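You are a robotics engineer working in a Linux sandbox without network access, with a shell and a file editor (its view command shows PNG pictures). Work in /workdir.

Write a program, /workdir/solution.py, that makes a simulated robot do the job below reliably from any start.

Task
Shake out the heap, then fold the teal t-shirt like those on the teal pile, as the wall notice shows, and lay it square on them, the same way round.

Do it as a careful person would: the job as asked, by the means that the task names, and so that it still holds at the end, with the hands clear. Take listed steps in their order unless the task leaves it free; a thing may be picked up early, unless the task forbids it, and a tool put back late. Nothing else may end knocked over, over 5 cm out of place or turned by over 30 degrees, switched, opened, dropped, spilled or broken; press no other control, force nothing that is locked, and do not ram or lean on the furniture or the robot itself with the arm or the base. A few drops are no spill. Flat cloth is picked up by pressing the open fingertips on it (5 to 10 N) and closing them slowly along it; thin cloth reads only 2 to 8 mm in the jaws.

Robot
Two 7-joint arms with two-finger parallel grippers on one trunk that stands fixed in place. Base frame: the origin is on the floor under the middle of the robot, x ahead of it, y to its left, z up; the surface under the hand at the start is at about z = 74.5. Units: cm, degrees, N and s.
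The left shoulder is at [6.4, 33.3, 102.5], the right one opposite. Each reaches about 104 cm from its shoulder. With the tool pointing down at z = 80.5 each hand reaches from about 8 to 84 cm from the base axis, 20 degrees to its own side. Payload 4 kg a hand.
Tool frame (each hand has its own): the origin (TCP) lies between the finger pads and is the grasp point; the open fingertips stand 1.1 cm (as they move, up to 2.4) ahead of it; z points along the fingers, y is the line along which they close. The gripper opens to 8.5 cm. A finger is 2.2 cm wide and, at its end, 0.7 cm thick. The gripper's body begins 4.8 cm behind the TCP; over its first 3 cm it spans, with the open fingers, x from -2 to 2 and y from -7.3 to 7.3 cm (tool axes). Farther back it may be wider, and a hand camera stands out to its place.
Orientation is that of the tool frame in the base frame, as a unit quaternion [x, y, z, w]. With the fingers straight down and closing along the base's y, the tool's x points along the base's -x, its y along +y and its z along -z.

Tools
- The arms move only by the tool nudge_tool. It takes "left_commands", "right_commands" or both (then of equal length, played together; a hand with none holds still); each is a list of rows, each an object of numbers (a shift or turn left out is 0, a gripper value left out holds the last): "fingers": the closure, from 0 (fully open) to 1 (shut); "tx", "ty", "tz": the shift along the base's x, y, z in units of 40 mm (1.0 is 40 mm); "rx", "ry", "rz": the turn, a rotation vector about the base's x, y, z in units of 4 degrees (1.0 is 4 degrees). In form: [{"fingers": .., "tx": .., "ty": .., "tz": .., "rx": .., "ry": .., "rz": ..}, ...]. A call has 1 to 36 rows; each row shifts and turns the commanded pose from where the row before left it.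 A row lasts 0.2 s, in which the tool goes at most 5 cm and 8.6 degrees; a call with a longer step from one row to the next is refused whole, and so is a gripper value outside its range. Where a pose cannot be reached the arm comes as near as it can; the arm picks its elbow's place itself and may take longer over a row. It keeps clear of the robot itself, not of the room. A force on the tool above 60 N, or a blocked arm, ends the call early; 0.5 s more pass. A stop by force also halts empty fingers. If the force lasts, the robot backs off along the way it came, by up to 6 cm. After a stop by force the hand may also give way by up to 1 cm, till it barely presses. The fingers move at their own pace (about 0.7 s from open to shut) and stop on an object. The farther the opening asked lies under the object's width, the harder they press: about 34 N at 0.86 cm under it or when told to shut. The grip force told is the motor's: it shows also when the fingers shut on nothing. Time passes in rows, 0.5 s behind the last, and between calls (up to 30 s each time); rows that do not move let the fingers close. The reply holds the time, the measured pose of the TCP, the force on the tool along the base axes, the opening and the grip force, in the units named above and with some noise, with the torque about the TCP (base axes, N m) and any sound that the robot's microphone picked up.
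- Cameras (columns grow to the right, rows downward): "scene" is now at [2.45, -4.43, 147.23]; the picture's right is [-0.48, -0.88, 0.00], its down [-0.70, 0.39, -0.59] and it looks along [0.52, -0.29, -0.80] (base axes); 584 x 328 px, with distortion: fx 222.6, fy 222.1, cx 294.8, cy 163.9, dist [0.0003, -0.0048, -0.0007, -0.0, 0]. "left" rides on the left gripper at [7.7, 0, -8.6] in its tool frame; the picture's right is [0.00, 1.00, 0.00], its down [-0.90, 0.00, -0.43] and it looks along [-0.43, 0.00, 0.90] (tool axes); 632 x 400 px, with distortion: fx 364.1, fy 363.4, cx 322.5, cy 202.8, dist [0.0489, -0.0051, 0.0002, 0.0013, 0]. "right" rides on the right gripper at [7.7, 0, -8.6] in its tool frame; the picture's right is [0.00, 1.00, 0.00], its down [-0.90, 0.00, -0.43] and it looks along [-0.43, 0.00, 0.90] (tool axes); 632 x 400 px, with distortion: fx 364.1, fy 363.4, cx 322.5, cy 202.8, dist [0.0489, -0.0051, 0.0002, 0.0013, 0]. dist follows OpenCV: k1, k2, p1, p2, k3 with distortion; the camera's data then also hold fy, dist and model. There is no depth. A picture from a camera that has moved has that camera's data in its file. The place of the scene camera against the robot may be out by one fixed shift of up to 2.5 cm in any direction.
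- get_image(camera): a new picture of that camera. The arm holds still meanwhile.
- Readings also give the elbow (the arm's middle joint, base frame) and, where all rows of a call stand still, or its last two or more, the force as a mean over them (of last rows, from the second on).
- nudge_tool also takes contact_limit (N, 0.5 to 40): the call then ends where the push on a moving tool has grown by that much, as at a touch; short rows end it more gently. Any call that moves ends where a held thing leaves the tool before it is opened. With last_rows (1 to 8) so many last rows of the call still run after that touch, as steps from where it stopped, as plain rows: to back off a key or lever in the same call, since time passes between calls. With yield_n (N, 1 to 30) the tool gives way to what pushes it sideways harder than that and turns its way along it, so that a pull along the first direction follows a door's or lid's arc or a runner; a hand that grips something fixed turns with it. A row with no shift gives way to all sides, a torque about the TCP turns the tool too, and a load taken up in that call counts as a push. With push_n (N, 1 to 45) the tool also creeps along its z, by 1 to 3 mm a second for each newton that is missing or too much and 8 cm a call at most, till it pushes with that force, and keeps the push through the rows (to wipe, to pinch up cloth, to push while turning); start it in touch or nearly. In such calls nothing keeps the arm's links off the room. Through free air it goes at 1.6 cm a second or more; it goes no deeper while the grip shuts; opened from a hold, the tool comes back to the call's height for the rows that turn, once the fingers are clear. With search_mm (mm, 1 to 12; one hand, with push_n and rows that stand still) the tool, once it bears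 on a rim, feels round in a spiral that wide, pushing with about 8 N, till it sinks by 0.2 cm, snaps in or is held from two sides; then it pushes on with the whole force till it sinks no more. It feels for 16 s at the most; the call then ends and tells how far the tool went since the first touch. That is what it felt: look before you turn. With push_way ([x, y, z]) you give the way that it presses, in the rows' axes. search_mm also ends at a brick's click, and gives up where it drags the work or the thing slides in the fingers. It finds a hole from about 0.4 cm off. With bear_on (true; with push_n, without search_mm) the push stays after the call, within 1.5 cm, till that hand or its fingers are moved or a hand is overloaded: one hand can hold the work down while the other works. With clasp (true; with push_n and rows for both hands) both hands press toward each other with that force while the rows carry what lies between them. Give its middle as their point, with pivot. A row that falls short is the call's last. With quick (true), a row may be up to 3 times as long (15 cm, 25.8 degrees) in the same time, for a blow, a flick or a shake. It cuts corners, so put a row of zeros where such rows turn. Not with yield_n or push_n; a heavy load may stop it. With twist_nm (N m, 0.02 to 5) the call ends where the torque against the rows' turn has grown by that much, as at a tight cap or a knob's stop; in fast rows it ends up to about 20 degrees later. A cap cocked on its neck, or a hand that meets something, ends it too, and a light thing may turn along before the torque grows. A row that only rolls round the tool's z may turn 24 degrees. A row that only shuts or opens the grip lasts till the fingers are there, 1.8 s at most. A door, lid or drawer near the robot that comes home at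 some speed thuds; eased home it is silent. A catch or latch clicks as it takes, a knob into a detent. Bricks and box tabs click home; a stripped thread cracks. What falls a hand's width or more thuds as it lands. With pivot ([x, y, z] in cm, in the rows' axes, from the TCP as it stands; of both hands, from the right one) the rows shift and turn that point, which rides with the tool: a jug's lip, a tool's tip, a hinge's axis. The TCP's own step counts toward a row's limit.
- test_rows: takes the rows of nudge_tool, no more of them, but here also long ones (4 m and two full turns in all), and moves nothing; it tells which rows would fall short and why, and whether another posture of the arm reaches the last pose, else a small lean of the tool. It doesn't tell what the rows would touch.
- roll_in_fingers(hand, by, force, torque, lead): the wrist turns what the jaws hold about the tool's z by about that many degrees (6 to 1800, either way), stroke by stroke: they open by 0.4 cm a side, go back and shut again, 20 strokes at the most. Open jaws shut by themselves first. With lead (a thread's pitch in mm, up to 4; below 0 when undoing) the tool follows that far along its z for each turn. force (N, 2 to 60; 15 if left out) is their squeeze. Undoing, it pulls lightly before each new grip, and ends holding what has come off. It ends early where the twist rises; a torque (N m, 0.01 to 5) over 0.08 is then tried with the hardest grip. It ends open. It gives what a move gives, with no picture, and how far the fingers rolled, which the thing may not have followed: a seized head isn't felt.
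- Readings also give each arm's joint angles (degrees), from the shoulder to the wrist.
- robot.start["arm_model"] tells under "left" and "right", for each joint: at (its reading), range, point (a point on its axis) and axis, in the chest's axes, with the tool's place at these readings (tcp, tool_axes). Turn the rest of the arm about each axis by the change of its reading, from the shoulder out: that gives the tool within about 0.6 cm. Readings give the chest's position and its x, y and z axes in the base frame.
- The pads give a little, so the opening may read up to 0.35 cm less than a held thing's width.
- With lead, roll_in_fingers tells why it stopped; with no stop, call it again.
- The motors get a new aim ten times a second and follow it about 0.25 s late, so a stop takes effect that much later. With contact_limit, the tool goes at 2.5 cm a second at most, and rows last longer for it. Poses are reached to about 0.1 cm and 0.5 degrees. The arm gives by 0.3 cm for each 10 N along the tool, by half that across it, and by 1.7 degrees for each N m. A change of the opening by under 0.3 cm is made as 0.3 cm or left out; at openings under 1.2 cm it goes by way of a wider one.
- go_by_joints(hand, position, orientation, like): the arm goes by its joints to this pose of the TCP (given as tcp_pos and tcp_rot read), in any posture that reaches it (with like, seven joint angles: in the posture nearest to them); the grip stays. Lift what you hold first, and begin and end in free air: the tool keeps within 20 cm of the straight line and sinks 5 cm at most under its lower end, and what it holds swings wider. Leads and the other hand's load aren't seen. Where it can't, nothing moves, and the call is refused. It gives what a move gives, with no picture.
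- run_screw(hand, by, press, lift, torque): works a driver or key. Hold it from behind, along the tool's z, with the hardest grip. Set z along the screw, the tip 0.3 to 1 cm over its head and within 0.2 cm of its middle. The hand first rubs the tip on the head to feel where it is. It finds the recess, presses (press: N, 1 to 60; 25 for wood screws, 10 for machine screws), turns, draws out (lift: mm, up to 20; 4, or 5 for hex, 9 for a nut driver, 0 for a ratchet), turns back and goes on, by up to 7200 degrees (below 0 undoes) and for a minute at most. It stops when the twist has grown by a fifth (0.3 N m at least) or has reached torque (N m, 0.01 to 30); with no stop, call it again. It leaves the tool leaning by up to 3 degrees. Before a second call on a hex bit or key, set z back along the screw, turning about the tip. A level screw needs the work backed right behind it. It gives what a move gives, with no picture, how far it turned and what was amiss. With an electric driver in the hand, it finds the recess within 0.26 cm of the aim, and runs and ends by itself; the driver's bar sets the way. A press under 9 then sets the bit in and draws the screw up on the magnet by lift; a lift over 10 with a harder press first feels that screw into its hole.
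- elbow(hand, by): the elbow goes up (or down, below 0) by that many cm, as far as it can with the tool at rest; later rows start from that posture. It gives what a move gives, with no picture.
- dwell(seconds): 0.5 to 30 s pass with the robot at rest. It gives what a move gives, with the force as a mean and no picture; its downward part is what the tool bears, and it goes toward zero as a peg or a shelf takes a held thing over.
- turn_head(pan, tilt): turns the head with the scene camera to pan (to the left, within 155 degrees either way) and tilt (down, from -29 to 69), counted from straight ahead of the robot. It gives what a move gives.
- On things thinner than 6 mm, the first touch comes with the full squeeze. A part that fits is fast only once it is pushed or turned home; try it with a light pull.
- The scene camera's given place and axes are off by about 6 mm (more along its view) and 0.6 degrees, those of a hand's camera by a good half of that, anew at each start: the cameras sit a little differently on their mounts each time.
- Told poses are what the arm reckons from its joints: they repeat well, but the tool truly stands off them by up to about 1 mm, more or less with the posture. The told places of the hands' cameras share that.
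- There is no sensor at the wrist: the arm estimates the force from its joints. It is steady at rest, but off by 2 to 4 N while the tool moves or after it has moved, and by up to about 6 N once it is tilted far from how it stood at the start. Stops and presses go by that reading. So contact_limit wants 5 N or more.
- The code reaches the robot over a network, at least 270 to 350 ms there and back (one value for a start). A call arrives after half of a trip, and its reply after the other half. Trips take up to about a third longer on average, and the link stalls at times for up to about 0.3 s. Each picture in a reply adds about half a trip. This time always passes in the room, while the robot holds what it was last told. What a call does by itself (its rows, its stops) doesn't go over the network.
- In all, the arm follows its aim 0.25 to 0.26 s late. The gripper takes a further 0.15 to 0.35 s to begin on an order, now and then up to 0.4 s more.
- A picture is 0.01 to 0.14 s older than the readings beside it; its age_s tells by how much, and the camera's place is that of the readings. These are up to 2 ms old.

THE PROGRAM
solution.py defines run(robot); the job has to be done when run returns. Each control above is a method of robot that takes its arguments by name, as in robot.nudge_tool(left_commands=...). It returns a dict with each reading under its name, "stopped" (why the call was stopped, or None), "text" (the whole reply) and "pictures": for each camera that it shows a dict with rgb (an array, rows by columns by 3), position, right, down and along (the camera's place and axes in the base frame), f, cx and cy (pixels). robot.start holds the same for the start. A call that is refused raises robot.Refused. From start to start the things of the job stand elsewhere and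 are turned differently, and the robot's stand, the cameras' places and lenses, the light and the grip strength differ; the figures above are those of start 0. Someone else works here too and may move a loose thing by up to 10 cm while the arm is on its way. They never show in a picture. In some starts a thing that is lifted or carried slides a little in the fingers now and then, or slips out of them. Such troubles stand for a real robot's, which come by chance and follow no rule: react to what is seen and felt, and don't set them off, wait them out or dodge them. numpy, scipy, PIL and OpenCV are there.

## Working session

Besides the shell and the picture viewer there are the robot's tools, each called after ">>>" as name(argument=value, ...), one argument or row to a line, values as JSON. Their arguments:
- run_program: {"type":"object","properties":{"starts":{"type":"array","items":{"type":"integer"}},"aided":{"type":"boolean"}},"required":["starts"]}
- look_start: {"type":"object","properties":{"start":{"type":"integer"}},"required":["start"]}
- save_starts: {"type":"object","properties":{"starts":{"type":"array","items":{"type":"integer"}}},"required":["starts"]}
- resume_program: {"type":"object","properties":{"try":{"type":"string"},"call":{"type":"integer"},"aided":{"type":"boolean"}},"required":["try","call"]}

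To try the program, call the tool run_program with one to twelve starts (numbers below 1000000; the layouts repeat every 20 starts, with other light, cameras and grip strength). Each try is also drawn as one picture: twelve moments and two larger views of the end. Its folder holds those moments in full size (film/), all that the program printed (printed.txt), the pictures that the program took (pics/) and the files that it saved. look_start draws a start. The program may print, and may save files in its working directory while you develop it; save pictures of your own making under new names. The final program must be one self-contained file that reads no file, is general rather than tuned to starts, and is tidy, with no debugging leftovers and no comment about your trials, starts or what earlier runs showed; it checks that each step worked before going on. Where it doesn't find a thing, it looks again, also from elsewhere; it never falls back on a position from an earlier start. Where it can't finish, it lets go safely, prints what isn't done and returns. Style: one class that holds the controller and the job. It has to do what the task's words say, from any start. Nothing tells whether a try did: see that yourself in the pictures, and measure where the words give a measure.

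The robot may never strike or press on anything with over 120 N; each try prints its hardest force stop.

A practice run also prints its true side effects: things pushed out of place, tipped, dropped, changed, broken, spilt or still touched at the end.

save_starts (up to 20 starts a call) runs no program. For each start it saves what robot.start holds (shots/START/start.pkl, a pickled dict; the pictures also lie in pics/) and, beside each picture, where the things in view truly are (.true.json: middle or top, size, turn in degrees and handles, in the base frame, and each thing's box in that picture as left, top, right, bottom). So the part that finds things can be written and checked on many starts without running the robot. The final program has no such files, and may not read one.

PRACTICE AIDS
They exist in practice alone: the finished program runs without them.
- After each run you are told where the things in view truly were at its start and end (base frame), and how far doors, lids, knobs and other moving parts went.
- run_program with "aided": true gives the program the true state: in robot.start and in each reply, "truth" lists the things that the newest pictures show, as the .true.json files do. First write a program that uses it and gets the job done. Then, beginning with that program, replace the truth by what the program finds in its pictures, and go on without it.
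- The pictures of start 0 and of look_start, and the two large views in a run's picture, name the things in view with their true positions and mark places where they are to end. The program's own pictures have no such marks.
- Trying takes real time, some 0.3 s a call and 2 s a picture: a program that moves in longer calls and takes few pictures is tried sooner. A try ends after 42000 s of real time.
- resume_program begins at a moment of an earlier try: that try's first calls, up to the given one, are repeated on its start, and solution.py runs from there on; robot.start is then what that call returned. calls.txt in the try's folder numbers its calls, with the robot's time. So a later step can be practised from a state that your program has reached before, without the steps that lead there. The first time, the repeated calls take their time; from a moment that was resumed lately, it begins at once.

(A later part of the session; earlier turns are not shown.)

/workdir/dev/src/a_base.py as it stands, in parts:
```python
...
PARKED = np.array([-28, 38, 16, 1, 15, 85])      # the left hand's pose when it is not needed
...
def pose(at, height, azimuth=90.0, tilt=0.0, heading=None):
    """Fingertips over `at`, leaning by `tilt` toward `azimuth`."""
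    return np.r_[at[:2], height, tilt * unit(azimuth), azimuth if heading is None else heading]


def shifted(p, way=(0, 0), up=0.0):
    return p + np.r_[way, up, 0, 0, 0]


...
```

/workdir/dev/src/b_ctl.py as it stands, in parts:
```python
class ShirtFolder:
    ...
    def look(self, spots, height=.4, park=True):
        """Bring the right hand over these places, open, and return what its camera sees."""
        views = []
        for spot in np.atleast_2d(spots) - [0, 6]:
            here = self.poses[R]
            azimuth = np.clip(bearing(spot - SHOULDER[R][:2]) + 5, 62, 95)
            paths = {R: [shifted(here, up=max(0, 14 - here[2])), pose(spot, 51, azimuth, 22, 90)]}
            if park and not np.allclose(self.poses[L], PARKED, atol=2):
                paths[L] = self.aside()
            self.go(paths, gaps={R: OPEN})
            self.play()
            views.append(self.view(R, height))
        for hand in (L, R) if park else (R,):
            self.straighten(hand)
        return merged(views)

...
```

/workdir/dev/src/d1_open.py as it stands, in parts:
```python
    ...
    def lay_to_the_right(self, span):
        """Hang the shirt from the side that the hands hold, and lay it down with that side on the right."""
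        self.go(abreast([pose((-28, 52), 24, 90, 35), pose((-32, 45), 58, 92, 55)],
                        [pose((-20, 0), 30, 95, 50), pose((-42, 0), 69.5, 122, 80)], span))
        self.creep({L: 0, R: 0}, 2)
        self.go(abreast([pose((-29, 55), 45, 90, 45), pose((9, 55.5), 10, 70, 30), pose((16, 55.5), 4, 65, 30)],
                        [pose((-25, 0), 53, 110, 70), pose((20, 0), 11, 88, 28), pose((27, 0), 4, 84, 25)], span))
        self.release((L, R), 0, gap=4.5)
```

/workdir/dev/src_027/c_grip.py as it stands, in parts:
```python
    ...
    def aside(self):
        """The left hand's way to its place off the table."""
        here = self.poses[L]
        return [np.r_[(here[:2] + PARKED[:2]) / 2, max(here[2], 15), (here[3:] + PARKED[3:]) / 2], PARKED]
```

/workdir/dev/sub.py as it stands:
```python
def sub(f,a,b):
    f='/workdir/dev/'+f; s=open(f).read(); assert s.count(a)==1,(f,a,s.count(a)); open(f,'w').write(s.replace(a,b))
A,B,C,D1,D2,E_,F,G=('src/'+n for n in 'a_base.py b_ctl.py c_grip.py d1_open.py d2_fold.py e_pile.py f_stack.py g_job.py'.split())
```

```bash
cd /workdir/dev; cat src/d2_fold.py src/e_pile.py src/f_stack.py src/g_job.py src/z_run.py x28.py hooks.py build.sh
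```

```text
    # ------------------------------------------------------------ folding

    def find_side(self, side, guess):
        """One side of the shirt: its frames, the grips on its hem and its sleeve, and if it lies flat."""
        spots = place(guess, [[14 * side, 8], [0, 30], [20 * side, 50]])
        cloth = self.shirt_in(self.look(np.maximum(spots, (-20, 60))), place(guess, [0, 35]))
        body, body_share = fit(cloth, flank(side), around(guess, 5, 8))
        arm, arm_share = fit(cloth, sleeve(side), around(body, 3, 8))
        out = body[2] + 90 - 90 * side
        corner = edge_along(cloth, place(body, [17 * side, 2.5]), out, 11)
        if min(body_share, arm_share) < .45 or corner is None:
            raise RuntimeError("the shirt does not lie open")
        tip = cloth.rim[np.argmin(np.linalg.norm(cloth.rim - place(arm, [side * (TIP[0] + 4), TIP[1]]), axis=1))]
        grips = {L: dict(at=corner - 1.1 * unit(out), closing=body[2] - 20 * (side > 0), gap=4.5, pitch=10),
                 R: dict(at=tip - TIP_BITE * unit(out), closing=body[2], gap=4.5, pitch=10)}
        tucked = TIP[0] - side * within(arm, tip)[0]
        slack = within(arm, corner)[1] - 2.5
        return SimpleNamespace(side=side, cloth=cloth, body=body, arm=arm, grips=grips, tucked=max(tucked, 0),
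                               slack=np.clip(slack, 0, 2.5), flat=min(body_share, arm_share) > .6 and tucked < 6.5 and slack < 5.5)

    def take_side(self, found, grips):
        """Pinch a side with both hands. Returns how far apart they then hold it taut."""
        self.pinch(grips, rise=1.5)
        return np.linalg.norm(grips[R]["at"] - grips[L]["at"]) + found.slack + .3

    def fold_sides(self):
        """Lay the shirt out until it lies flat and face down, and fold both sides in."""
        for _ in range(LAYS):
            found = self.find_side(-1, OPENED)
            if found.flat and found.cloth.printed < 20:
                self.fold_left_side(found)
                found = self.find_side(1, LAID)
                if found.flat and self.fold_right_side(found):
                    return
            self.lay_to_the_right(self.take_side(found, {**found.grips, R: sleeve_top(found.arm, found.side)}))
        raise RuntimeError("the shirt does not come to lie flat")

    def fold_left_side(self, found):
        """Lift the shirt by its left side, lay it out smooth, and fold that side in."""
        span, short = self.take_side(found, found.grips), found.tucked
        u, v = LAID[:2] + (0, 3)
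        near = [pose((u + 2, v), 25, 80, 30), pose((u + 16, v), 52, 72, 50), pose((u + 27, v), 60, 60, 58),
                pose((u + 26.5, v), 46, 60, 52), pose((u - 9, v), 9, 85, 20), pose((u - 19.5, v), 3.5, 90, 20)]
        far = [pose((u - 6, 0), 34, 100, 45), pose((u + 19, 0), 67, 92, 65), pose((u + 43, 0), 75, 85, 70),
               pose((u + 29.5, 0), 60, 88, 55), pose((u - 11, 0), 21, 100, 45), pose((u - 28.5 + .4 * short, 0), 12, 112, 50)]
        self.go(abreast(near, [shifted(p, up=-.93 * short) for p in far], span))
        self.play()
        ends = abreast([pose((u - 11, v), SIDE_Z[0], 90, 15)], [pose((u + 2 - short, 0), SIDE_Z[1], 98, 40)], span - .3)
        self.go({hand: arc(self.poses[hand], ends[hand][0], rise) for hand, rise in ((L, 2), (R, 5))}, step=3.5)
        self.release((L, R), 0, stroke=SIDE_STROKE, gap=SIDE_OPEN)

    def fold_right_side(self, found):
        """Fold the other side in along the first fold, if that one is straight and well placed."""
        line, bulge = fold_line(found.cloth, found.body, -1, np.arange(4, 57, 2))
        middle = within(line, [found.body[:2], place(found.arm, [0, NAPE[1]])])[:, 0]
        if bulge > 2 or np.abs(middle - STRIP / 2).max() > 3:
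            return False
        self.take_side(found, found.grips)
        paths = {}
        for hand, height, rise in ((L, SIDE_Z[0], 3), (R, SIDE_Z[1], 8)):
            across, along = within(line, found.grips[hand]["at"])
            lean_u, lean_v, heading = self.poses[hand][3:]
            end = np.r_[place(line, [2 * (STRIP + 1) - across, along]), height, -lean_u, lean_v, 180 - heading]
            paths[hand] = arc(self.poses[hand], end, rise)
        self.go(paths, step=3.5)
        self.release((L, R), line[2] + 180, stroke=SIDE_STROKE, gap=SIDE_OPEN)
        return True

    def fold_hem(self):
        """Draw the shirt nearer by its hem, and lay the hem up to the shoulders."""
        cloth = self.shirt_in(self.look(place(LAID, [[0, 50], [0, 30], [0, 10]]), .8), place(LAID, [0, 33]))
        frame, size = box(cloth)
        frame[:2] = place(frame, [0, -size[1] / 2])
        lines, bulges = zip(*(fold_line(cloth, frame, side, np.arange(4, 57, 2)) for side in (-1, 1)))
        widths = within(lines[0], place(lines[1], [[0, 4], [0, 56]]))[:, 0]
        if np.abs(widths - STRIP).max() > 3 or max(bulges) > 2.5 or abs(size[1] - NECK[1]) > 4:
            raise RuntimeError("the sides are not folded in neatly")
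        turn, grips = np.mean(lines, 0)[2], {}
        for hand, line, side in zip((L, R), lines, (-1, 1)):
            edge = edge_along(cloth, place(line, [-2 * side, 6]), turn - 90, 10)
            if edge is None:
                raise RuntimeError("the hem is not in view")
            grips[hand] = dict(at=edge + .6 * unit(turn + 90), closing=turn + 90, gap=4, scoop=6, firm=True, heading=180)
        self.pinch(grips)
        paths, up = {}, unit(turn + 90) / unit(turn + 90)[1]
        for hand, side in ((L, -1), (R, 1)):
            at = grips[hand]["at"] + .3 * side * unit(turn)
            paths[hand] = [pose(at + (v - at[1]) * up, height, heading=self.poses[hand][5])
                           for v, height in ((43, 9), (29.5, 23), (46, 25), (61, 16), (HEM_END, HEM_HEIGHT))]
        paths[R][-1][4] = -20
        self.go(paths, step=4)
        self.release((L, R), turn + 90, stroke=HEM_STROKE, gap=HEM_OPEN)

    # ------------------------------------------------------------ the pile

    def find_pile(self, near):
        """Look at the pile from right above it, and note its frame."""
        half = np.array([WIDTH, LENGTH]) / 2
        shape = outline(half * [(-1, .75), (-1, -1), (1, -1), (1, .75)])
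        for _ in range(4):
            cloth = patch(self.look(near, PILE_TOP - .6), near, least=300)
            if cloth is None:
                near = np.array([(near[0] + 30) % 90, 78.])
                continue
            frame, share = fit(cloth, shape, [np.r_[at, turn] for at in (cloth.points.mean(0), near)
                                              for turn in range(-30, 31, 15)])
            if share > .6 and np.linalg.norm(frame[:2] - near) < 9:
                self.pile = frame
                return frame
            near = frame[:2]
        raise RuntimeError("the pile is not in view")

    def push_pile(self, goal):
        """Slide the pile along one arc to a frame, with both open fingertips against a long side."""
        start = self.pile
        turn, chord = goal[2] - start[2], goal[:2] - start[:2]
        way = within(np.r_[0, 0, start[2] + turn / 2], chord)
        side = -np.sign(way[0])
        offset = np.clip((side * WIDTH / 2 * way[1] - 300 * np.radians(turn)) / way[0], -11, 11)
        frames = [np.r_[start[:2] + share * place([0, 0, turn * (share - 1) / 2], chord), start[2] + turn * share]
                  for share in np.linspace(0, 1, 7)]

        def against(frame, clear):
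            at = place(frame, [side * (WIDTH / 2 + 1.1 + clear), offset])
            return stance(R, at, frame[2] + 90, OPEN, .5, pitch=0 if side > 0 else 20, heading=0, firm=True)

        ready = against(start, 3.5)
        self.go({R: [shifted(ready, up=16), ready]}, gaps={R: OPEN})
        self.go({R: against(start, -1)}, step=1.2)
        self.go({R: [against(frame, 0) for frame in frames[1:]]}, step=3)
        self.go({R: against(goal, 3.5)}, step=2)
        self.play()

    def move_pile(self, goal, tolerance):
        """Push the pile until it lies this near to a frame."""
        for _ in range(3):
            self.push_pile(goal)
            miss = within(goal, self.find_pile(goal[:2])[:2])
            if abs(miss[0]) < tolerance:
                return
        raise RuntimeError("the pile did not go where it was pushed")

    # ------------------------------------------------------------ turning over onto the pile

    def find_package(self, near):
        """Look at the folded shirt from above: its frame and size."""
        frame, size = box(self.shirt_in(self.look(near, 1.0), near))
        if abs(size[0] - WIDTH) > 4.5 or abs(size[1] - LENGTH) > 4.5:
            raise RuntimeError("the folded shirt is not the size of those on the pile")
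        return frame, size

    def slide_package(self):
        """Draw the folded shirt to the left under the fingertips of both hands."""
        frame, size = self.find_package(np.array([LAID[0], 66]))
        marks = {L: [5 - size[0] / 2, 4.5 - size[1] / 2], R: [6.5 - size[0] / 2, 24 - size[1] / 2]}
        starts, ends = ({hand: stance(hand, place(f, mark), f[2], 2, .6, pitch=18)
                         for hand, mark in marks.items()} for f in (frame, PACKAGE))
        self.go({hand: [shifted(p, up=10), shifted(p, up=3)] for hand, p in starts.items()}, gaps={L: 2, R: 2})
        self.go(starts, step=1.5)
        self.play()
        self.bear(starts, 8)
        self.go({hand: shifted(p, up=self.poses[hand][2] - starts[hand][2]) for hand, p in ends.items()}, step=3)
        self.go({hand: shifted(p, up=8) for hand, p in ends.items()})

    def fetch_pile(self):
        """Slide the pile up beside the folded shirt, where both hands reach it."""
        frame, size = self.package = self.find_package(PACKAGE[:2])
        self.home = self.find_pile(self.pile[:2])
        for room, tolerance in ((9, 5), (3, 1)):
            goal = place(frame, [(size[0] + WIDTH) / 2 + room, LANDING[1]])
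            self.move_pile(np.r_[goal, frame[2] + LANDING[2]], tolerance)

    def turn_over(self):
        """Take the left edge with both hands and roll the shirt over, low, onto the pile.

        The hands turn with the cloth, as far as the arms allow, so that its halves keep together.
        """
        frame, size = self.package
        cloth = self.shirt_in(self.look(frame[:2], 1.0), frame[:2])
        grips = {}
        for hand, inside, inward in ((L, [8, 8 if FLIP_CORNER else 4] - size / 2, FLIP_CORNER), (R, [0, FLIP_FAR - size[1] / 2], 0)):
            inward += frame[2]
            edge = edge_along(cloth, place(frame, inside), inward + 180, 22)
            if edge is None:
                raise RuntimeError("the folded shirt's edge is not in view")
            grips[hand] = dict(at=edge + 2.35 * unit(inward), closing=inward, gap=5.5, firm=True, heading=inward + 90,
                               **(dict(scoop=22, pitch=10) if hand == L and FLIP_CORNER else dict(scoop=18, pitch=25)))
        self.pinch(grips, force=12, rise=1.5)
        self.stacked = True
        turn = self.pile[2] - LANDING[2]
        mirror = np.r_[self.pile[:2] - place([0, 0, turn], LANDING[:2]), turn]
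        paths = {L: [], R: []}
        for hand in paths:
            start = self.poses[hand]
            end = place(mirror, within(frame, grips[hand]["at"]) * [-1, 1])
            for share, height, turned in zip((.1, .27, .6, .82, 1), (.6 * FLIP_TOP, .92 * FLIP_TOP, FLIP_TOP, FLIP_TOP, FLIP_HEIGHT), FLIP_TIMING):
                tips = np.r_[start[:2] + share * (end - start[:2]), height]
                if hand == L:
                    lean = start[3:5] + share * ((22, 24) - start[3:5])
                    paths[L].append(np.r_[tips, lean, start[5] - FLIP_ROLL * share ** .8])
                else:
                    over = Rotation.from_rotvec(np.r_[unit(turn + 90), 0] * FLIP_TURN * turned, degrees=True)
                    paths[R].append(pose_from(tips, over.as_matrix() @ attitude(start), start[5]))
        self.go(paths, step=4)
        self.creep({L: FLIP_OPEN, R: FLIP_OPEN}, 4, .15 * unit(turn), .02)
        self.go({hand: shifted(self.poses[hand], (FLIP_STROKE - (hand == L)) * unit(turn - .5 * FLIP_CORNER * (hand == L))) for hand in paths}, step=2)
        self.go({hand: shifted(self.poses[hand], up=7) for hand in paths})

    def check_stack(self):
        """See that the shirt lies face up and square on the pile."""
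        self.look(self.pile[:2], PILE_TOP + 1)

    def return_pile(self):
        """Slide the pile back to where it stood."""
        if self.home is not None:
            self.find_pile(self.pile[:2])
            self.move_pile(self.home, 1.5)
            self.home = None

    # ------------------------------------------------------------ the job

    def let_go(self):
        """Put down on the table what a hand still holds, and lift both hands clear."""
        self.rows = []
        for hand in (L, R):
            self.resync(hand)
        carrier = next((hand for hand in (R, L) if self.holds(hand) and self.poses[hand][2] > 12), None)
        free = [hand for hand in (L, R) if hand != carrier]
        self.creep({hand: max(self.gap(hand), 4.5) for hand in free}, 5)
        self.go({hand: shifted(self.poses[hand], up=max(0, 12 - self.poses[hand][2])) for hand in free})
        if carrier != L:
            self.go({L: self.aside()})
        self.play()
        if carrier:
            here = self.poses[carrier]
            spot = np.clip(here[:2], (-32, 62), (25 if self.home is None else -26, 72))
            self.go({carrier: [pose(spot, max(here[2], 25), 100, 30), pose(spot, 7, 100, 20)]})
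            self.release([carrier], 90, gap=5)
            self.play()
            self.end = spot

    def clear_pile(self):
        """Take the shirt off the pile again, if it lies there."""
        if not self.stacked:
            return
        cloth = patch(self.look(self.pile[:2] - (8, 0), 2), self.pile[:2], least=300)
        if cloth is None:
            raise RuntimeError("the pile is not in view")
        beyond = (np.abs(within(self.pile, cloth.rim)) - (WIDTH / 2, LENGTH / 2)).max(1) * (cloth.rim[:, 1] > NEAR_EDGE + 2)
        if beyond.max() > 8:
            tip = cloth.rim[np.argmax(beyond)]
            grip = dict(at=tip - 3 * unit(outward(cloth, tip)), closing=outward(cloth, tip) + 90, height=.4)
        else:
            grip = dict(at=place(self.pile, [-8, 12]), closing=self.pile[2], height=PILE_TOP + .6)
        self.stacked = False
        self.pinch({R: dict(grip, gap=6)})
        self.go({R: [shifted(self.poses[R], up=25), pose((-34, 70), 70, 130, 75)]})
        self.play()
        self.let_go()

    def attempt(self, *steps):
        """Take these steps in turn. Returns what went wrong, with the hands free, or None."""
        try:
            for step in steps:
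                step()
            return None
        except (RuntimeError, self.robot.Refused) as error:
            trouble = f"{step.__name__.replace('_', ' ')}: {error}"
        for _ in range(2):
            try:
                self.let_go()
                break
            except (RuntimeError, self.robot.Refused):
                continue
        return trouble

    def locate_pile(self):
        self.find_pile(np.array([60, 77.]) if self.pile is None else self.pile[:2])

    def work(self):
        """Do the job, beginning anew from the heap where a step goes wrong."""
        for _ in range(ATTEMPTS):
            trouble = self.attempt(
                self.clear_pile, self.return_pile, self.locate_pile,
                self.hang_and_shake, self.spread_by_the_ends, self.lay_by_a_side,
                self.fold_sides, self.fold_hem,
                self.slide_package, self.fetch_pile, self.turn_over, self.check_stack)
            if trouble is None:
                break
            print(f"A step went wrong ({trouble}).")
        else:
            print("Not done: the shirt does not lie neatly folded on the pile.")
        if self.attempt(self.return_pile) and self.attempt(self.return_pile):
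            print("Not done: the pile is not back in its place.")


def run(robot):
    ShirtFolder(robot).work()
k=start_no()%20; V={}
ATTEMPTS=2
if k%4==1: V.update(FLIP_TOP=14)
if k%4==2: V.update(FLIP_ROLL=50,FLIP_HEIGHT=6,FLIP_TIMING=(.15,.45,.8,1,1))
if k%4==3: V.update(FLIP_CORNER=0,FLIP_ROLL=0)
if k%3==1: V.update(TIP_BITE=2.5)
if k%3==2: V.update(SIDE_Z=(1.6,2.4),SIDE_OPEN=1.6)
globals().update(V)
def old_like(c,span):
    c.go(abreast([pose((-33,50),22,90,35),pose((-40,52),59,95,55)],[pose((-16,0),27,90,50),pose((-34,0),69,116,80)],span)); c.creep({L:0,R:0},2)
    c.go(abreast([pose((-33,55),50,92,50),pose((9,55.5),10,70,30),pose((16,55.5),4,65,30)],[pose((-24,0),57,110,70),pose((22,0),11,86,26),pose((29,0),4,82,22)],span)); c.release((L,R),0,gap=4.5)
def peek(c):
    if k%2: c.lay_to_the_right=lambda span:old_like(c,span)
    pinch,creep=c.pinch,c.creep
    def p(grips,**k):
        c.log('   grips',[(h[0],np.round(g['at'],1).tolist(),stance(h,**g)[3:].round().tolist()) for h,g in grips.items()]); pinch(grips,**k)
        if c.step=='turn_over': c.robot.get_image(camera=L); c.robot.get_image(camera=R)
    def r(gaps,*a,**k):
        if c.step=='turn_over' and gaps.get(L)==FLIP_OPEN: c.play(); c.robot.get_image(camera=L); c.robot.get_image(camera='scene')
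        creep(gaps,*a,**k)
    c.pinch,c.creep=p,r
    for s in 'clear_pile return_pile let_go hang_and_shake spread_by_the_ends lay_by_a_side lay_to_the_right find_side fold_left_side fold_right_side fold_hem slide_package fetch_pile turn_over check_stack'.split():
        def w(*a,f=getattr(c,s),s=s):
            c.log('==',s); c.step=s; r=f(*a)
            if s=='find_side': c.log('   side',r.side,'flat',r.flat,'printed',round(r.cloth.printed),'tucked',round(r.tucked,1),'slack',round(r.slack,1))
            if s=='check_stack':
                c.go({R:shifted(c.poses[R],(10,0),-12)}); c.play(); c.robot.get_image(camera=R); c.go({R:shifted(c.poses[R],(-20,0))}); c.play(); c.robot.get_image(camera=R)
            return r
        w.__name__=s; setattr(c,s,w)
def job(c):
    c.log(V); peek(c); c.robot.turn_head(pan=-38,tilt=42); c.work()
def run(robot): dev(robot,job,minutes=165)


# ---- dev hooks
import json, os, sys, time
np.set_printoptions(precision=1, suppress=True, linewidth=190)
DRY = bool(os.environ.get('DRY'))
def start_no():
    try: return int(os.getcwd().split('start')[-1])
    except Exception: return int(os.environ.get('START', 0))
def tt(p): return (np.asarray(p, float) - ORIGIN) @ AXES.T
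class Spy:
    def __init__(s, r):
        s.r = r; s.start = r.start; s.Refused = r.Refused; s.t0 = time.time(); s.out = sys.stdout if DRY else open('log.txt', 'w'); s.n = 0; s.last = r.start; s.slabs = None; s.shirt = None; s.prev = ''; s.limit = None
        s.log('begin', time.strftime('%H:%M:%S'))
    def log(s, *a): s.out.write(' '.join(map(str, a)) + '\n'); s.out.flush()
    def who(s):
        f = sys._getframe(2); o = []
        while f:
            if f.f_code.co_name not in ('play', 'view', 'run', 'dev', '<module>', 'f', 'work') and 'self' in f.f_locals and isinstance(f.f_locals['self'], ShirtFolder): o.append(f.f_code.co_name)
            f = f.f_back
        return '<'.join(o[:2])
    def nudge_tool(s, **k):
        if s.limit and time.time() > s.limit: raise KeyboardInterrupt
        r = s.last = s.r.nudge_tool(**k); s.n += 1; o = f"#{s.n}[{r['t']:.1f}|{time.time()-s.t0:.0f}] {s.who()}({len(k.get('left_commands') or k.get('right_commands'))})"
        for h in (L, R):
            if h + '_commands' in k:
                p = tt(np.array(r[h+'_tcp_pos']) + 2.4 * Rotation.from_quat(r[h+'_tcp_rot']).as_matrix()[:, 2])
                o += f" {h[0].upper()}{p} F{(AXES@r[h+'_ft_force']).round().astype(int)} g{r[h+'_finger_gap']:.2f}" + (f" q{','.join(str(round(x)) for x in r[h+'_joint angles'])}" if DRY or r['stopped'] or len(k.get(h+'_commands')) > 9 else '')
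        for l in r['text'].split('\n'):
            if l and not l.startswith(('t:', 'left_', 'right_', 'chest', 'head pan', 'stops so far', 'taken')) and 'allow a turn' not in l: o += '\n   ! ' + l[:200]
        s.log(o); return r
    def get_image(s, camera):
        r = s.r.get_image(camera=camera); s.n += 1; tr = r.get('truth'); o = ''; sl = []
        for t in (tr['things'] if isinstance(tr, dict) else tr or []):
            if 'own_corners' in t: s.shirt = t; o += f" shirt {tt(t['own_corners']).round(1).tolist()} neck {tt(t['neck'])} open {t['lies_open']} top {t['top_z']-74.5:.1f}"
            elif 'folded' in t['name']: sl.append(np.r_[tt(t['centre']), t['yaw'] + 135])
        if sl: s.slabs = sorted(sl, key=lambda x: -x[2]); o += ' pile ' + ' '.join(str(x[[0, 1, 3]]) for x in s.slabs)
        s.log(f'#{s.n} pic {camera}' + (o if o != s.prev else '')); s.prev = o; return r
    def turn_head(s, **k): s.n += 1; s.last = s.r.turn_head(**k); return s.last
    def elbow(s, **k):
        s.n += 1; s.last = r = s.r.elbow(**k); s.log(f"#{s.n}[{r['t']:.1f}] elbow {k} q{np.round(r[k['hand']+'_joint angles'])} {r['stopped']}"); return r
    def go_by_joints(s, **k):
        s.n += 1; s.last = r = s.r.go_by_joints(**k); s.log(f"#{s.n}[{r['t']:.1f}] joints {k['hand']} like{np.round(k['like'])} q{np.round(r[k['hand']+'_joint angles'])} {r['stopped']}"); return r
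    def dwell(s, **k): s.n += 1; s.last = s.r.dwell(**k); return s.last
def dev(robot, f, minutes=None):
    spy = Spy(robot); c = ShirtFolder(spy); c.log = spy.log; g = globals(); g['print'] = spy.log
    if minutes: spy.limit = time.time() + 60 * minutes
    for name in ('fit', 'box', 'fold_line'):
        def wrap(fn=g[name], name=name):
            def w(*a, **k):
                r = fn(*a, **k); spy.log('  ', name, sys._getframe(1).f_code.co_name, r[0], np.round(r[1], 2).tolist()); return r
            return w
        g[name] = wrap()
    try: f(c)
    except RuntimeError as e: spy.log('ERROR', e)
    except KeyboardInterrupt: spy.log('LATE')
    finally: json.dump({k: np.asarray(v).tolist() for k, v in spy.last.items() if 'joint angles' in k or 'gap' in k}, open('end.json', 'w'))
#!/bin/sh
# build.sh [experiment]: solution.py = src/* (+ hooks + experiment)
cd /workdir/dev
if [ -n "$1" ]; then cat src/[a-y]*_*.py hooks.py $1.py > ../solution.py; else cat src/*.py > ../solution.py; fi
```

```bash
cd /workdir/dev; cat m4.py; cat fl3.py; export OMP_NUM_THREADS=1 OPENBLAS_NUM_THREADS=1; for k in 1 2; do nohup nice -n 15 python3 m4.py $k 150 > /tmp/m4_$k.txt 2>&1 & done; sleep 100; cat /tmp/m4_1.txt /tmp/m4_2.txt
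```

```text
"""random design over the flip's parameters"""
from fl3 import *
import json
k=int(sys.argv[1]); rng=np.random.default_rng(k); t0=time.time(); th=.2
def roll(a,z,at,R0):
    s=a-at; arc=np.pi*R0*.92; t=np.clip(s/arc,0,1)*np.pi; r=R0-z; e=np.maximum(s-arc,0)
    return np.where(s>0,at+r*np.sin(t)-e,a),np.where(s>0,R0-r*np.cos(t),z)
def make(skew,narrow):
    S=Sim(mu_t=.6,mu_c=.8,th=th,**CFG[k]); x=S.x; M=S.cl.M; W=S.r.w; S.cl.set_pile(300,0,0)
    def settle(X,T): S.put(X); S.cl.still=0; W.advance(T); return S.cl.X.astype(float)
    a,y,z=-M[:,0],M[:,1]+52,th*1.1-M[:,2]*th*.55
    a,z=roll(-a,z,11.2-narrow/2,2.3); X=settle(np.c_[-a,y,z],.7)
    a,z=roll(X[:,0],X[:,2],10.6-narrow/2,2.8); X=settle(np.c_[a,X[:,1],z],.9)
    y0=X[:,1]-52; y,z=roll(-y0,X[:,2],-32.9,X[:,2].max()+1.3); y=-y
    X=settle(np.c_[X[:,0]+skew*np.clip((29-y0)/29,0,1),y+30,z],1.2); m=M[:,1]>35; P=X[:,:2]-[(X[m,0].max()+X[m,0].min())/2,(X[:,1].max()+X[:,1].min())/2]
    settle(np.c_[x.place(F,P),X[:,2]],.4); return S
os.makedirs('/tmp/rs',exist_ok=True); n=0
while time.time()-t0<60*float(sys.argv[2]):
    skew=float(rng.choice([0,1,2,3])); S=make(skew,.8)
    for _ in range(4):
        U=rng.uniform; n+=1
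        p=dict(skew=skew,top=U(7.5,15),early=U(0,1),rr=U(55,95),roll=U(20,130),ang=U(25,65),Ry=U(22,26),end=U(5.3,8),Lx=U(-1.5,1.5),Ry2=U(-1.5,1.5),Lz=U(-2.5,2.5),gap=U(1,6),bite=U(1.5,3.2),Lb=U(1.3,2.6))
        T=p['top']; rs=np.array((.1,.27,.6,.82,1))*(1-p['early'])+p['early']*np.array((.2,.6,.9,1,1)); a=np.radians(p['ang'])
        j=flip(S,f'{k}_{n}',Lg=(p['Lb']*1.41*np.cos(a),p['Lb']*1.41*np.sin(a),p['ang'],5.2,22,10),Rg=(p['bite'],p['Ry'],0,5.5,14,27),roll=p['roll'],rr=p['rr'],rs=rs,prof=((.1,.6*T),(.27,.92*T),(.6,T),(.82,max(T,8)),(1,p['end'])),Lend=(p['Lx'],0),Rend=(0,p['Ry2']),gap=p['gap'],lean=(22,24),Lz=p['Lz'],w=27.8)
        def g():
            j(); pickle.dump((p,S.cl.X.copy(),S.cl.pile,S.ims),open(f'/tmp/rs/{k}_{n}.pkl','wb'))
        run(S,[g],f'x{k}',2,110)
from fl2 import *
CFG={1:dict(h=1.4,Lb=1.05,dt=6e-4),2:dict(h=1.4,Lb=1.3,dt=4e-4)}
def setup(k,name=None):
    S=Sim(mu_t=.6,mu_c=.8,th=.2,**CFG[k]); S.load(name or f'pp{k}'); S.cl.set_pile(300,0,0); S.r.w.advance(.2); return S
def rot(ax,deg): return Rot.from_rotvec(np.asarray(ax,float)*np.radians(deg)).as_matrix()
def axes(x,F,closing,scoop=0,pitch=0):
    """jaws close along F-azimuth closing; tips lean by scoop that way and by pitch to its left"""
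    a=F[2]+closing; y=np.r_[x.unit(a),0]; z=np.array([0,0,-1.]); A=np.c_[np.cross(y,z),y,z]; n=np.r_[x.unit(a+90),0]
    return rot(n,-scoop)@rot(y,pitch)@A
def grab(S,F,G,base=0):
    """G: {i:(x,y,closing,gap,scoop,pitch)} in frame F"""
    x=S.x; W=S.r.w; st={}
    for i,(a,b,cl,gap,sc,pi) in G.items():
        A=axes(x,F,cl,sc,pi); tips=np.r_[x.place(F,[a,b]),base]+x.fingertip_retreat(gap)*A[:,2]; tips[:2]+=.8*np.clip(4*A[2,0],-1,1)*A[:2,0]; tips[2]+=1.1*abs(A[2,0])+(gap/2+.7)*abs(A[2,1])
        h=W.h[i]; h.drop(); h.gap=h.aim=gap; h.R=A; h.p=tips-2.4*A[:,2]-[0,0,.4]; h.aim=0; st[i]=tips,A
    W.advance(1.2); return st
def carry(S,F,st,K,speed=4,film=0):
    """K: {i:[(x,y,z,rot about F's y, yaw)]} keyframes in frame F"""
    x=S.x; V=np.r_[x.unit(F[2]+90),0]; P={i:np.array([np.r_[x.within(F,st[i][0][:2]),st[i][0][2],0,0]]+[np.r_[k,0,0][:5] for k in K[i]],float) for i in K}
    d=np.max([np.maximum(np.linalg.norm(np.diff(p[:,:3],axis=0),axis=1)/speed,np.abs(np.diff(p[:,3:],axis=0)).max(1)/10) for p in P.values()],0); run=np.r_[0,np.cumsum(d)]; n=int(np.ceil(run[-1]))
    for j,m in enumerate(np.linspace(0,run[-1],n+1)[1:]):
        Q={i:np.array([np.interp(m,run,c) for c in p.T]) for i,p in P.items()}
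        direct(S,{i:[(np.r_[x.place(F,q[:2]),q[2]],rot(V,q[3])@rot([0,0,1],q[4])@st[i][1])] for i,q in Q.items()})
        if film and (j+1)%int(np.ceil(n/film))==0: front(S,str(j))
def drop(S,which=(0,1)):
    S.r.w.advance(.3)
    for i in which: S.r.w.h[i].aim=3
    S.r.w.advance(1.2)
def score(S,fr,tag,base=3.9):
    x=S.x; X=S.cl.X.astype(float); P=x.within(fr,X[:,:2]); (cx,cy),(w,h),an=cv2.minAreaRect(P.astype(np.float32))
    while an>45: an-=90; w,h=h,w
    tid,B,D=RD.raster(np.c_[(P[:,0]+30)*2,(30-P[:,1])*2],250-X[:,2],S.cl.T,120,120); H=(250-D-base)[tid>=0]
    Q=x.within([cx,cy,an],P); n=lambda a,b:Q[S.cl.near(a,b)]
    print(f'{tag:14s} box {w:.1f}x{h:.1f} at {cx:.1f},{cy:.1f} turn {an:.0f} fill {len(H)/4/w/h:.2f} neck {n(0,64)[0]:.1f} hem {n(0,0)} z med {np.median(H):.1f} p95 {np.percentile(H,95):.1f} max {H.max():.1f}',flush=True); close(S,fr,tag,base)
def on_pile(S,dx=30.5,dy=0,turn=0):
    p=np.r_[S.x.place(F,[dx,dy]),F[2]+turn]; S.cl.set_pile(*p); return p
def run(S,J,k,cols=6): RD.sheet(branch(S,J),cols,f'o{k}.png')
def turned(S,deg,to=None):
    x=S.x; X=S.cl.X.astype(float); G=np.r_[F[:2] if to is None else to,F[2]+deg]; S.put(np.c_[x.place(G,x.within(F,X[:,:2])),X[:,2]])
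import signal
def run(S,J,k,cols=6,limit=100):
    def lim(j):
        def g():
            def late(*a): raise TimeoutError
            signal.signal(signal.SIGALRM,late); signal.alarm(limit); t=time.time(); j(); print(f'    {time.time()-t:.0f}s',flush=True)
        return g
    RD.sheet(branch(S,[lim(j) for j in J]),cols,f'o{k}.png')
def frames(S,F,K,speed=4,film=0):
    """K: {i:[(x,y,z,A)]} keyframes incl. the start; A = tool axes"""
    from scipy.spatial.transform import Slerp
    x=S.x; P={i:np.array([k[:3] for k in K[i]],float) for i in K}; Rs={i:Rot.from_matrix([k[3] for k in K[i]]) for i in K}
    d=np.max([np.maximum(np.linalg.norm(np.diff(P[i],axis=0),axis=1)/speed,np.degrees((Rs[i][1:]*Rs[i][:-1].inv()).magnitude())/12) for i in K],0)+1e-6; run=np.r_[0,np.cumsum(d)]; n=int(np.ceil(run[-1])); sl={i:Slerp(run,Rs[i]) for i in K}
    for j,m in enumerate(np.linspace(0,run[-1]-1e-9,n+1)[1:]):
        Q={i:np.array([np.interp(m,run,c) for c in p.T]) for i,p in P.items()}
        direct(S,{i:[(np.r_[x.place(F,q[:2]),q[2]],sl[i](m).as_matrix())] for i,q in Q.items()})
        if film and (j+1)%int(np.ceil(n/film))==0: front(S,str(j))
PROF=((.1,9),(.27,17),(.6,19),(.8,19),(1,6.8))
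def flip(S,tag,Lg=(2.35,4,0,5.5,18,25),Rg=(2.35,23.5,0,5.5,18,25),roll=0,rolls=(.12,.33,.6,.75,1),rr=83,rs=(.1,.27,.6,.8,1),prof=PROF,Lend=(0,0),Rend=(0,0),gap=2.2,lean=(17,28),Lz=0,film=0,post=None,w=28.6):
    """grips: (from left edge, from fold, closing, gap, scoop, pitch)"""
    def j():
        x=S.x; pile=on_pile(S,w/2+14.3+gap); V=np.r_[x.unit(F[2]+90),0]
        st=grab(S,F,{i:(g[0]-w/2,g[1]-18.6,*g[2:]) for i,g in enumerate((Lg,Rg))}); K={}
        for i,(g,de) in enumerate(((Lg,Lend),(Rg,Rend))):
            tips,A=st[i]; a=np.r_[x.within(F,tips[:2]),tips[2]]; e=np.array([w/2+gap+28.6-g[0]+de[0],a[1]+de[1]]); K[i]=[(*a,A)]; p0=x.pose_from(tips,A,90)
            for n,(s,z) in enumerate(prof):
                B=rot(V,rr*rs[n])@A if i else x.attitude(np.r_[0,0,0,p0[3:5]+s*(lean-p0[3:5]),p0[5]-roll*rolls[n]])
                K[i].append((*(a[:2]+s*(e-a[:2])),z+(0 if i else Lz*np.sin(np.pi*s)),B))
        frames(S,F,K,film=film); drop(S); score(S,pile,tag)
        if post: post(pile); score(S,pile,tag+'+')
    return j
1_1            box 30.4x36.6 at 2.0,-2.5 turn 6 fill 0.85 neck 1.5 hem [2.5 8.7] z med 1.6 p95 2.5 max 3.0
    47s
```

```bash
cd /workdir/dev; cat dry2.py; for s in 16 17; do DRY=1 timeout 250 python3 dry2.py $s 2>&1 | grep -E "clear|==|ERROR|went|Not" | head -70; done
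```

```text
"""dry2.py START [end.json]: kinematic run of solution.py with drawn pictures"""
import sys,os,json,importlib.util
sys.path.insert(0,'/workdir/dev'); os.environ['DRY']='1'; os.environ['START']=sys.argv[1]
from mock import *
import cv2
sp=importlib.util.spec_from_file_location('sol','/workdir/solution.py'); x=importlib.util.module_from_spec(sp); sp.loader.exec_module(x)
class M(Mock):
    things={}
    def nudge_tool(s,**k):
        r=Mock.nudge_tool(s,**k); r['text']+=f"clear {s.clear} j6 {np.round(s.j6)} dq {s.dq:.0f}"*bool(s.clear[0]<14 or s.j6[0]<9 or s.dq>22 or s.j6[1]>112); return r
    def rep(s):
        r=Mock.rep(s)
        for h in s.arm:
            c,Rm,_,_=s.arm[h].fk(s.q[h]); z=c[2]-74.5+(2.4-x.fingertip_retreat(s.gap[h]))*Rm[2,2]-1.1*abs(Rm[2,0])-(s.gap[h]/2+.7)*abs(Rm[2,1]); r[h+'_ft_force']=np.array([0,0,max(0,-24*z)])
        return r
    def elbow(s,hand,by):
        c,Rm,_,_=s.arm[hand].fk(s.q[hand]); s.q[hand]=s.arm[hand].ik(c,Rm,s.q[hand],n=150,up=.5)[0]; s.t+=2; return s.rep()
    def get_image(s,camera):
        p=dict(s.start['pictures'][camera]); s.t+=.4
        if camera!='scene':
            c,Rm,_,_=s.arm[camera].fk(s.q[camera]); p.update(position=c+Rm@[7.7,0,-8.6],right=Rm@[0,1,0],down=Rm@[-.903,0,-.43],along=Rm@[-.43,0,.903])
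        im=np.full(p['rgb'].shape,(150,160,158),np.uint8)
        for poly,z in s.things.values():
            P=x.outline(np.r_[poly,poly[:1]])[0]; cv2.fillPoly(im,[(np.stack(x.project(p,np.c_[P,0*P[:,0]+z]),1).clip(-3e3,3e3)*8).astype(np.int32)],(40,110,115),shift=3)
        p['rgb']=im; return {'pictures':{camera:p}}
m=M(int(sys.argv[1]))
if len(sys.argv)>2:
    st=json.load(open(sys.argv[2]))
    for h in ('left','right'): m.q[h]=np.array(st[h+'_joint angles'],float); m.gap[h]=st[h+'_finger_gap']
    m.start={**m.start,**m.rep(),'pictures':m.start['pictures']}
def slab(F,w=28.6,h=37.2): return x.place(F,np.array([(-1,-1),(1,-1),(1,1),(-1,1)])*[w/2,h/2])
half=np.array([x.HEM,x.PIT,x.CUFF,x.TIP,x.SLEEVE_TOP,x.SHOULDER_END,x.NECK]); SHIRT=np.r_[half,[(0,64.5)],half[::-1]*[-1,1]]
def after(name,f):
    if hasattr(x.ShirtFolder,name):
        o=getattr(x.ShirtFolder,name)
        def w(c,*a,**k): r=o(c,*a,**k); f(c,*a); return r
        w.__name__=name; setattr(x.ShirtFolder,name,w)
m.things['pile']=slab(eval(os.environ.get('PILE','(65.7,76.2,-4)'))),3.3
after('push_pile',lambda c,g:m.things.update(pile=(slab(g),3.3)))
if os.path.exists('/workdir/dev/script.py'): exec(open('/workdir/dev/script.py').read())
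os.makedirs('/tmp/dry',exist_ok=True); os.chdir('/tmp/dry'); x.run(m)
== clear_pile
== return_pile
== hang_and_shake
   ! clear (38.7, 1.9, 2.3, 0) j6 [30. 48.] dq 26
== spread_by_the_ends
== lay_by_a_side
== lay_to_the_right
== find_side
   ! clear (11.5, 2.2, 0.3, 10) j6 [ 33. 103.] dq 13
== fold_left_side
   ! clear (12.0, 2.8, 0.7, 3) j6 [31. 62.] dq 8
== find_side
== fold_right_side
   ! clear (13.9, 2.2, 0.3, 9) j6 [44. 81.] dq 11
== fold_hem
== slide_package
== fetch_pile
== turn_over
== check_stack
== return_pile
== clear_pile
== return_pile
== hang_and_shake
   ! clear (38.7, 1.9, 2.3, 0) j6 [30. 48.] dq 26
== spread_by_the_ends
== lay_by_a_side
== lay_to_the_right
== find_side
   ! clear (11.5, 2.2, 0.3, 9) j6 [ 39. 103.] dq 13
== fold_left_side
   ! clear (11.8, 2.8, 0.7, 3) j6 [30. 62.] dq 8
== find_side
== fold_right_side
== fold_hem
== slide_package
== fetch_pile
== turn_over
== check_stack
== return_pile
```

```bash
cd /workdir/dev; cat > /tmp/e1.py <<'E'
from sub import *
sub(B,'''            paths = {R: [shifted(here, up=max(0, 14 - here[2])), pose(spot, 51, azimuth, 22, 90)]}
            if park and not np.allclose(self.poses[L], PARKED, atol=2):
                paths[L] = self.aside()
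''','''            above, over = shifted(here, up=max(0, 14 - here[2])), pose(spot, 51, azimuth, 22, 90)
            paths = {R: [above, above + .6 * (over - above), over]}
            if park and not np.allclose(self.poses[L], PARKED, atol=2):
                paths[L] = [*self.aside(), PARKED]
''')
E
PYTHONPATH=. python3 /tmp/e1.py; ./build.sh x28; for s in 16 19; do DRY=1 timeout 250 python3 dry2.py $s 2>&1 | grep -E "clear \(|ERROR|went|Not" | head -70; done; cat /tmp/m4_1.txt /tmp/m4_2.txt
```

```text
   ! clear (38.7, 1.9, 2.3, 0) j6 [30. 48.] dq 26
   ! clear (11.5, 2.2, 0.3, 10) j6 [ 33. 103.] dq 13
   ! clear (12.0, 2.8, 0.7, 3) j6 [31. 62.] dq 8
   ! clear (13.9, 2.2, 0.3, 9) j6 [44. 81.] dq 11
   ! clear (38.7, 1.9, 2.3, 0) j6 [31. 51.] dq 26
   ! clear (12.6, 2.2, 0.3, 9) j6 [ 40. 105.] dq 13
   ! clear (13.1, 2.8, 0.7, 3) j6 [34. 63.] dq 8
   ! clear (13.2, 2.2, 0.3, 9) j6 [44. 79.] dq 11
   ! clear (13.4, 1.9, 0.3, 5) j6 [54. 61.] dq 2
   ! clear (13.6, 1.9, 0.3, 0) j6 [42. 77.] dq 8
1_1            box 30.4x36.6 at 2.0,-2.5 turn 6 fill 0.85 neck 1.5 hem [2.5 8.7] z med 1.6 p95 2.5 max 3.0
    47s
1_2            box 30.0x35.9 at 2.9,-1.5 turn 1 fill 0.82 neck -1.1 hem [2.7 9.1] z med 1.6 p95 2.9 max 3.7
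    62s
2_1            box 27.7x35.9 at 4.2,-1.3 turn 1 fill 0.87 neck 0.6 hem [1.7 9.3] z med 2.0 p95 3.8 max 4.3
    78s
```

```bash
cd /workdir/dev; cat > /tmp/e1.py <<'E'
from sub import *
sub(B,'''            above, over = shifted(here, up=max(0, 14 - here[2])), pose(spot, 51, azimuth, 22, 90)
            paths = {R: [above, above + .6 * (over - above), over]}
            if park and not np.allclose(self.poses[L], PARKED, atol=2):
                paths[L] = [*self.aside(), PARKED]
''','''            paths = {R: [shifted(here, up=max(0, 14 - here[2])), pose(spot, 51, azimuth, 22, 90)]}
            if park and not np.allclose(self.poses[L], PARKED, atol=2):
                paths[L] = self.aside()
''')
sub(D1,"pose((9, 55.5), 10, 70, 30), pose((16, 55.5), 4, 65, 30)]","pose((9, 55.5), 10, 60, 30, 70), pose((16, 55.5), 4, 52, 30, 65)]")
E
PYTHONPATH=. python3 /tmp/e1.py; sed -i 's/pose((9,55.5),10,70,30),pose((16,55.5),4,65,30)/pose((9,55.5),10,60,30,70),pose((16,55.5),4,52,30,65)/' x28.py; ./build.sh x28; for s in 16 17; do ROWS=find_side DRY=1 timeout 250 python3 dry2.py $s > /tmp/d$s.txt 2>&1; grep -E "clear \(|ERROR|went|Not" /tmp/d$s.txt | head -70; done; grep -A22 "== lay_to_the_right" /tmp/d16.txt | cut -c1-220
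```

```text
   ! clear (38.7, 1.9, 2.3, 0) j6 [30. 48.] dq 26
   ! clear (12.0, 2.8, 0.7, 3) j6 [31. 62.] dq 8
   ! clear (13.9, 2.2, 0.3, 9) j6 [44. 81.] dq 11
   ! clear (38.7, 1.9, 2.3, 0) j6 [30. 48.] dq 26
   ! clear (11.8, 2.8, 0.7, 3) j6 [30. 62.] dq 8
== lay_to_the_right
== find_side
      0 (array([-33.,  49.,  84.]), array([ 44,  47,   7,  80, -11,  32,   9])) (array([-14.,  96.,  83.]), array([-14,  66,   5,  37,   5,  65, -44])) 40.1
      1 (array([-32.,  49.,  87.]), array([ 45,  44,   7,  80, -11,  32,   9])) (array([-15.,  97.,  88.]), array([-12,  60,   6,  43,   7,  58, -43])) 38.8
      2 (array([-31.,  49.,  90.]), array([ 46,  41,   7,  81, -10,  32,   8])) (array([-16.,  97.,  92.]), array([-10,  55,   8,  48,  10,  52, -43])) 37.4
      3 (array([-30.,  50.,  93.]), array([ 47,  38,   7,  81, -10,  32,   8])) (array([-17.,  98.,  96.]), array([ -7,  51,  10,  52,  13,  47, -43])) 35.8
      4 (array([-29.,  50.,  97.]), array([ 48,  36,   7,  80, -10,  32,   8])) (array([-18.,  99., 101.]), array([ -5,  48,  12,  54,  17,  42, -43])) 34.0
      5 (array([-28.,  51., 100.]), array([49, 33,  8, 80, -9, 33,  7])) (array([-20., 100., 105.]), array([ -2,  46,  15,  56,  20,  38, -44])) 31.7
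      6 (array([-28.,  50., 103.]), array([49, 30,  8, 80, -9, 33,  7])) (array([-21.,  99., 109.]), array([ -1,  44,  15,  55,  21,  37, -42])) 31.4
      7 (array([-29.,  49., 107.]), array([49, 27,  8, 81, -8, 34,  7])) (array([-24.,  98., 113.]), array([  0,  42,  14,  54,  21,  37, -40])) 31.4
      8 (array([-29.,  48., 110.]), array([49, 24,  9, 81, -8, 36,  7])) (array([-26.,  97., 117.]), array([  0,  40,  12,  52,  21,  37, -38])) 31.2
      9 (array([-30.,  48., 113.]), array([49, 21,  9, 80, -8, 37,  7])) (array([-28.,  96., 121.]), array([  1,  39,  11,  49,  21,  38, -36])) 30.7
      10 (array([-30.,  47., 117.]), array([49, 18,  9, 79, -8, 39,  7])) (array([-30.,  95., 125.]), array([  1,  38,   9,  45,  21,  38, -33])) 29.9
      11 (array([-30.,  46., 120.]), array([49, 15, 10, 78, -7, 41,  7])) (array([-32.,  95., 129.]), array([  2,  39,   8,  40,  21,  39, -31])) 29.0
      12 (array([-31.,  45., 124.]), array([48, 13, 10, 76, -7, 43,  7])) (array([-34.,  94., 133.]), array([  2,  40,   7,  34,  21,  40, -28])) 27.9
      13 (array([-31.,  45., 127.]), array([48, 11, 10, 73, -7, 45,  7])) (array([-37.,  93., 137.]), array([  3,  41,   6,  29,  21,  40, -26])) 26.8
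      14 (array([-32.,  44., 131.]), array([48, 10, 10, 71, -7, 47,  7])) (array([-39.,  92., 141.]), array([  5,  41,   8,  28,  23,  34, -27])) 25.5
      15 (array([-32.,  43., 134.]), array([48,  9, 10, 68, -7, 49,  7])) (array([-41.,  91., 144.]), array([  7,  41,  11,  28,  26,  27, -31])) 24.6
      16 (array([-32.,  43., 134.]), array([48,  9, 10, 67, -7, 49,  7])) (array([-41.,  91., 144.]), array([  7,  41,  11,  28,  26,  27, -31])) 24.6
      17 (array([-32.,  43., 134.]), array([48,  9, 10, 67, -7, 49,  7])) (array([-41.,  91., 144.]), array([  7,  41,  11,  28,  26,  27, -31])) 24.6
      18 (array([-31.,  45., 132.]), array([48, 12, 10, 67, -8, 49,  7])) (array([-38.,  93., 141.]), array([  4,  39,  10,  34,  25,  27, -30])) 25.3
      19 (array([-31.,  47., 129.]), array([48, 15, 10, 65, -8, 49,  7])) (array([-35.,  95., 138.]), array([  2,  38,   9,  38,  24,  27, -29])) 26.2
      20 (array([-30.,  49., 127.]), array([48, 18, 10, 63, -8, 49,  6])) (array([-31.,  98., 135.]), array([ -1,  38,   8,  40,  23,  28, -28])) 27.1
```

```bash
cd /workdir/dev; ./build.sh x28; cp -r src src_028; python3 -c "import ast;ast.parse(open('/workdir/solution.py').read())"
```

```text
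(no output)
```

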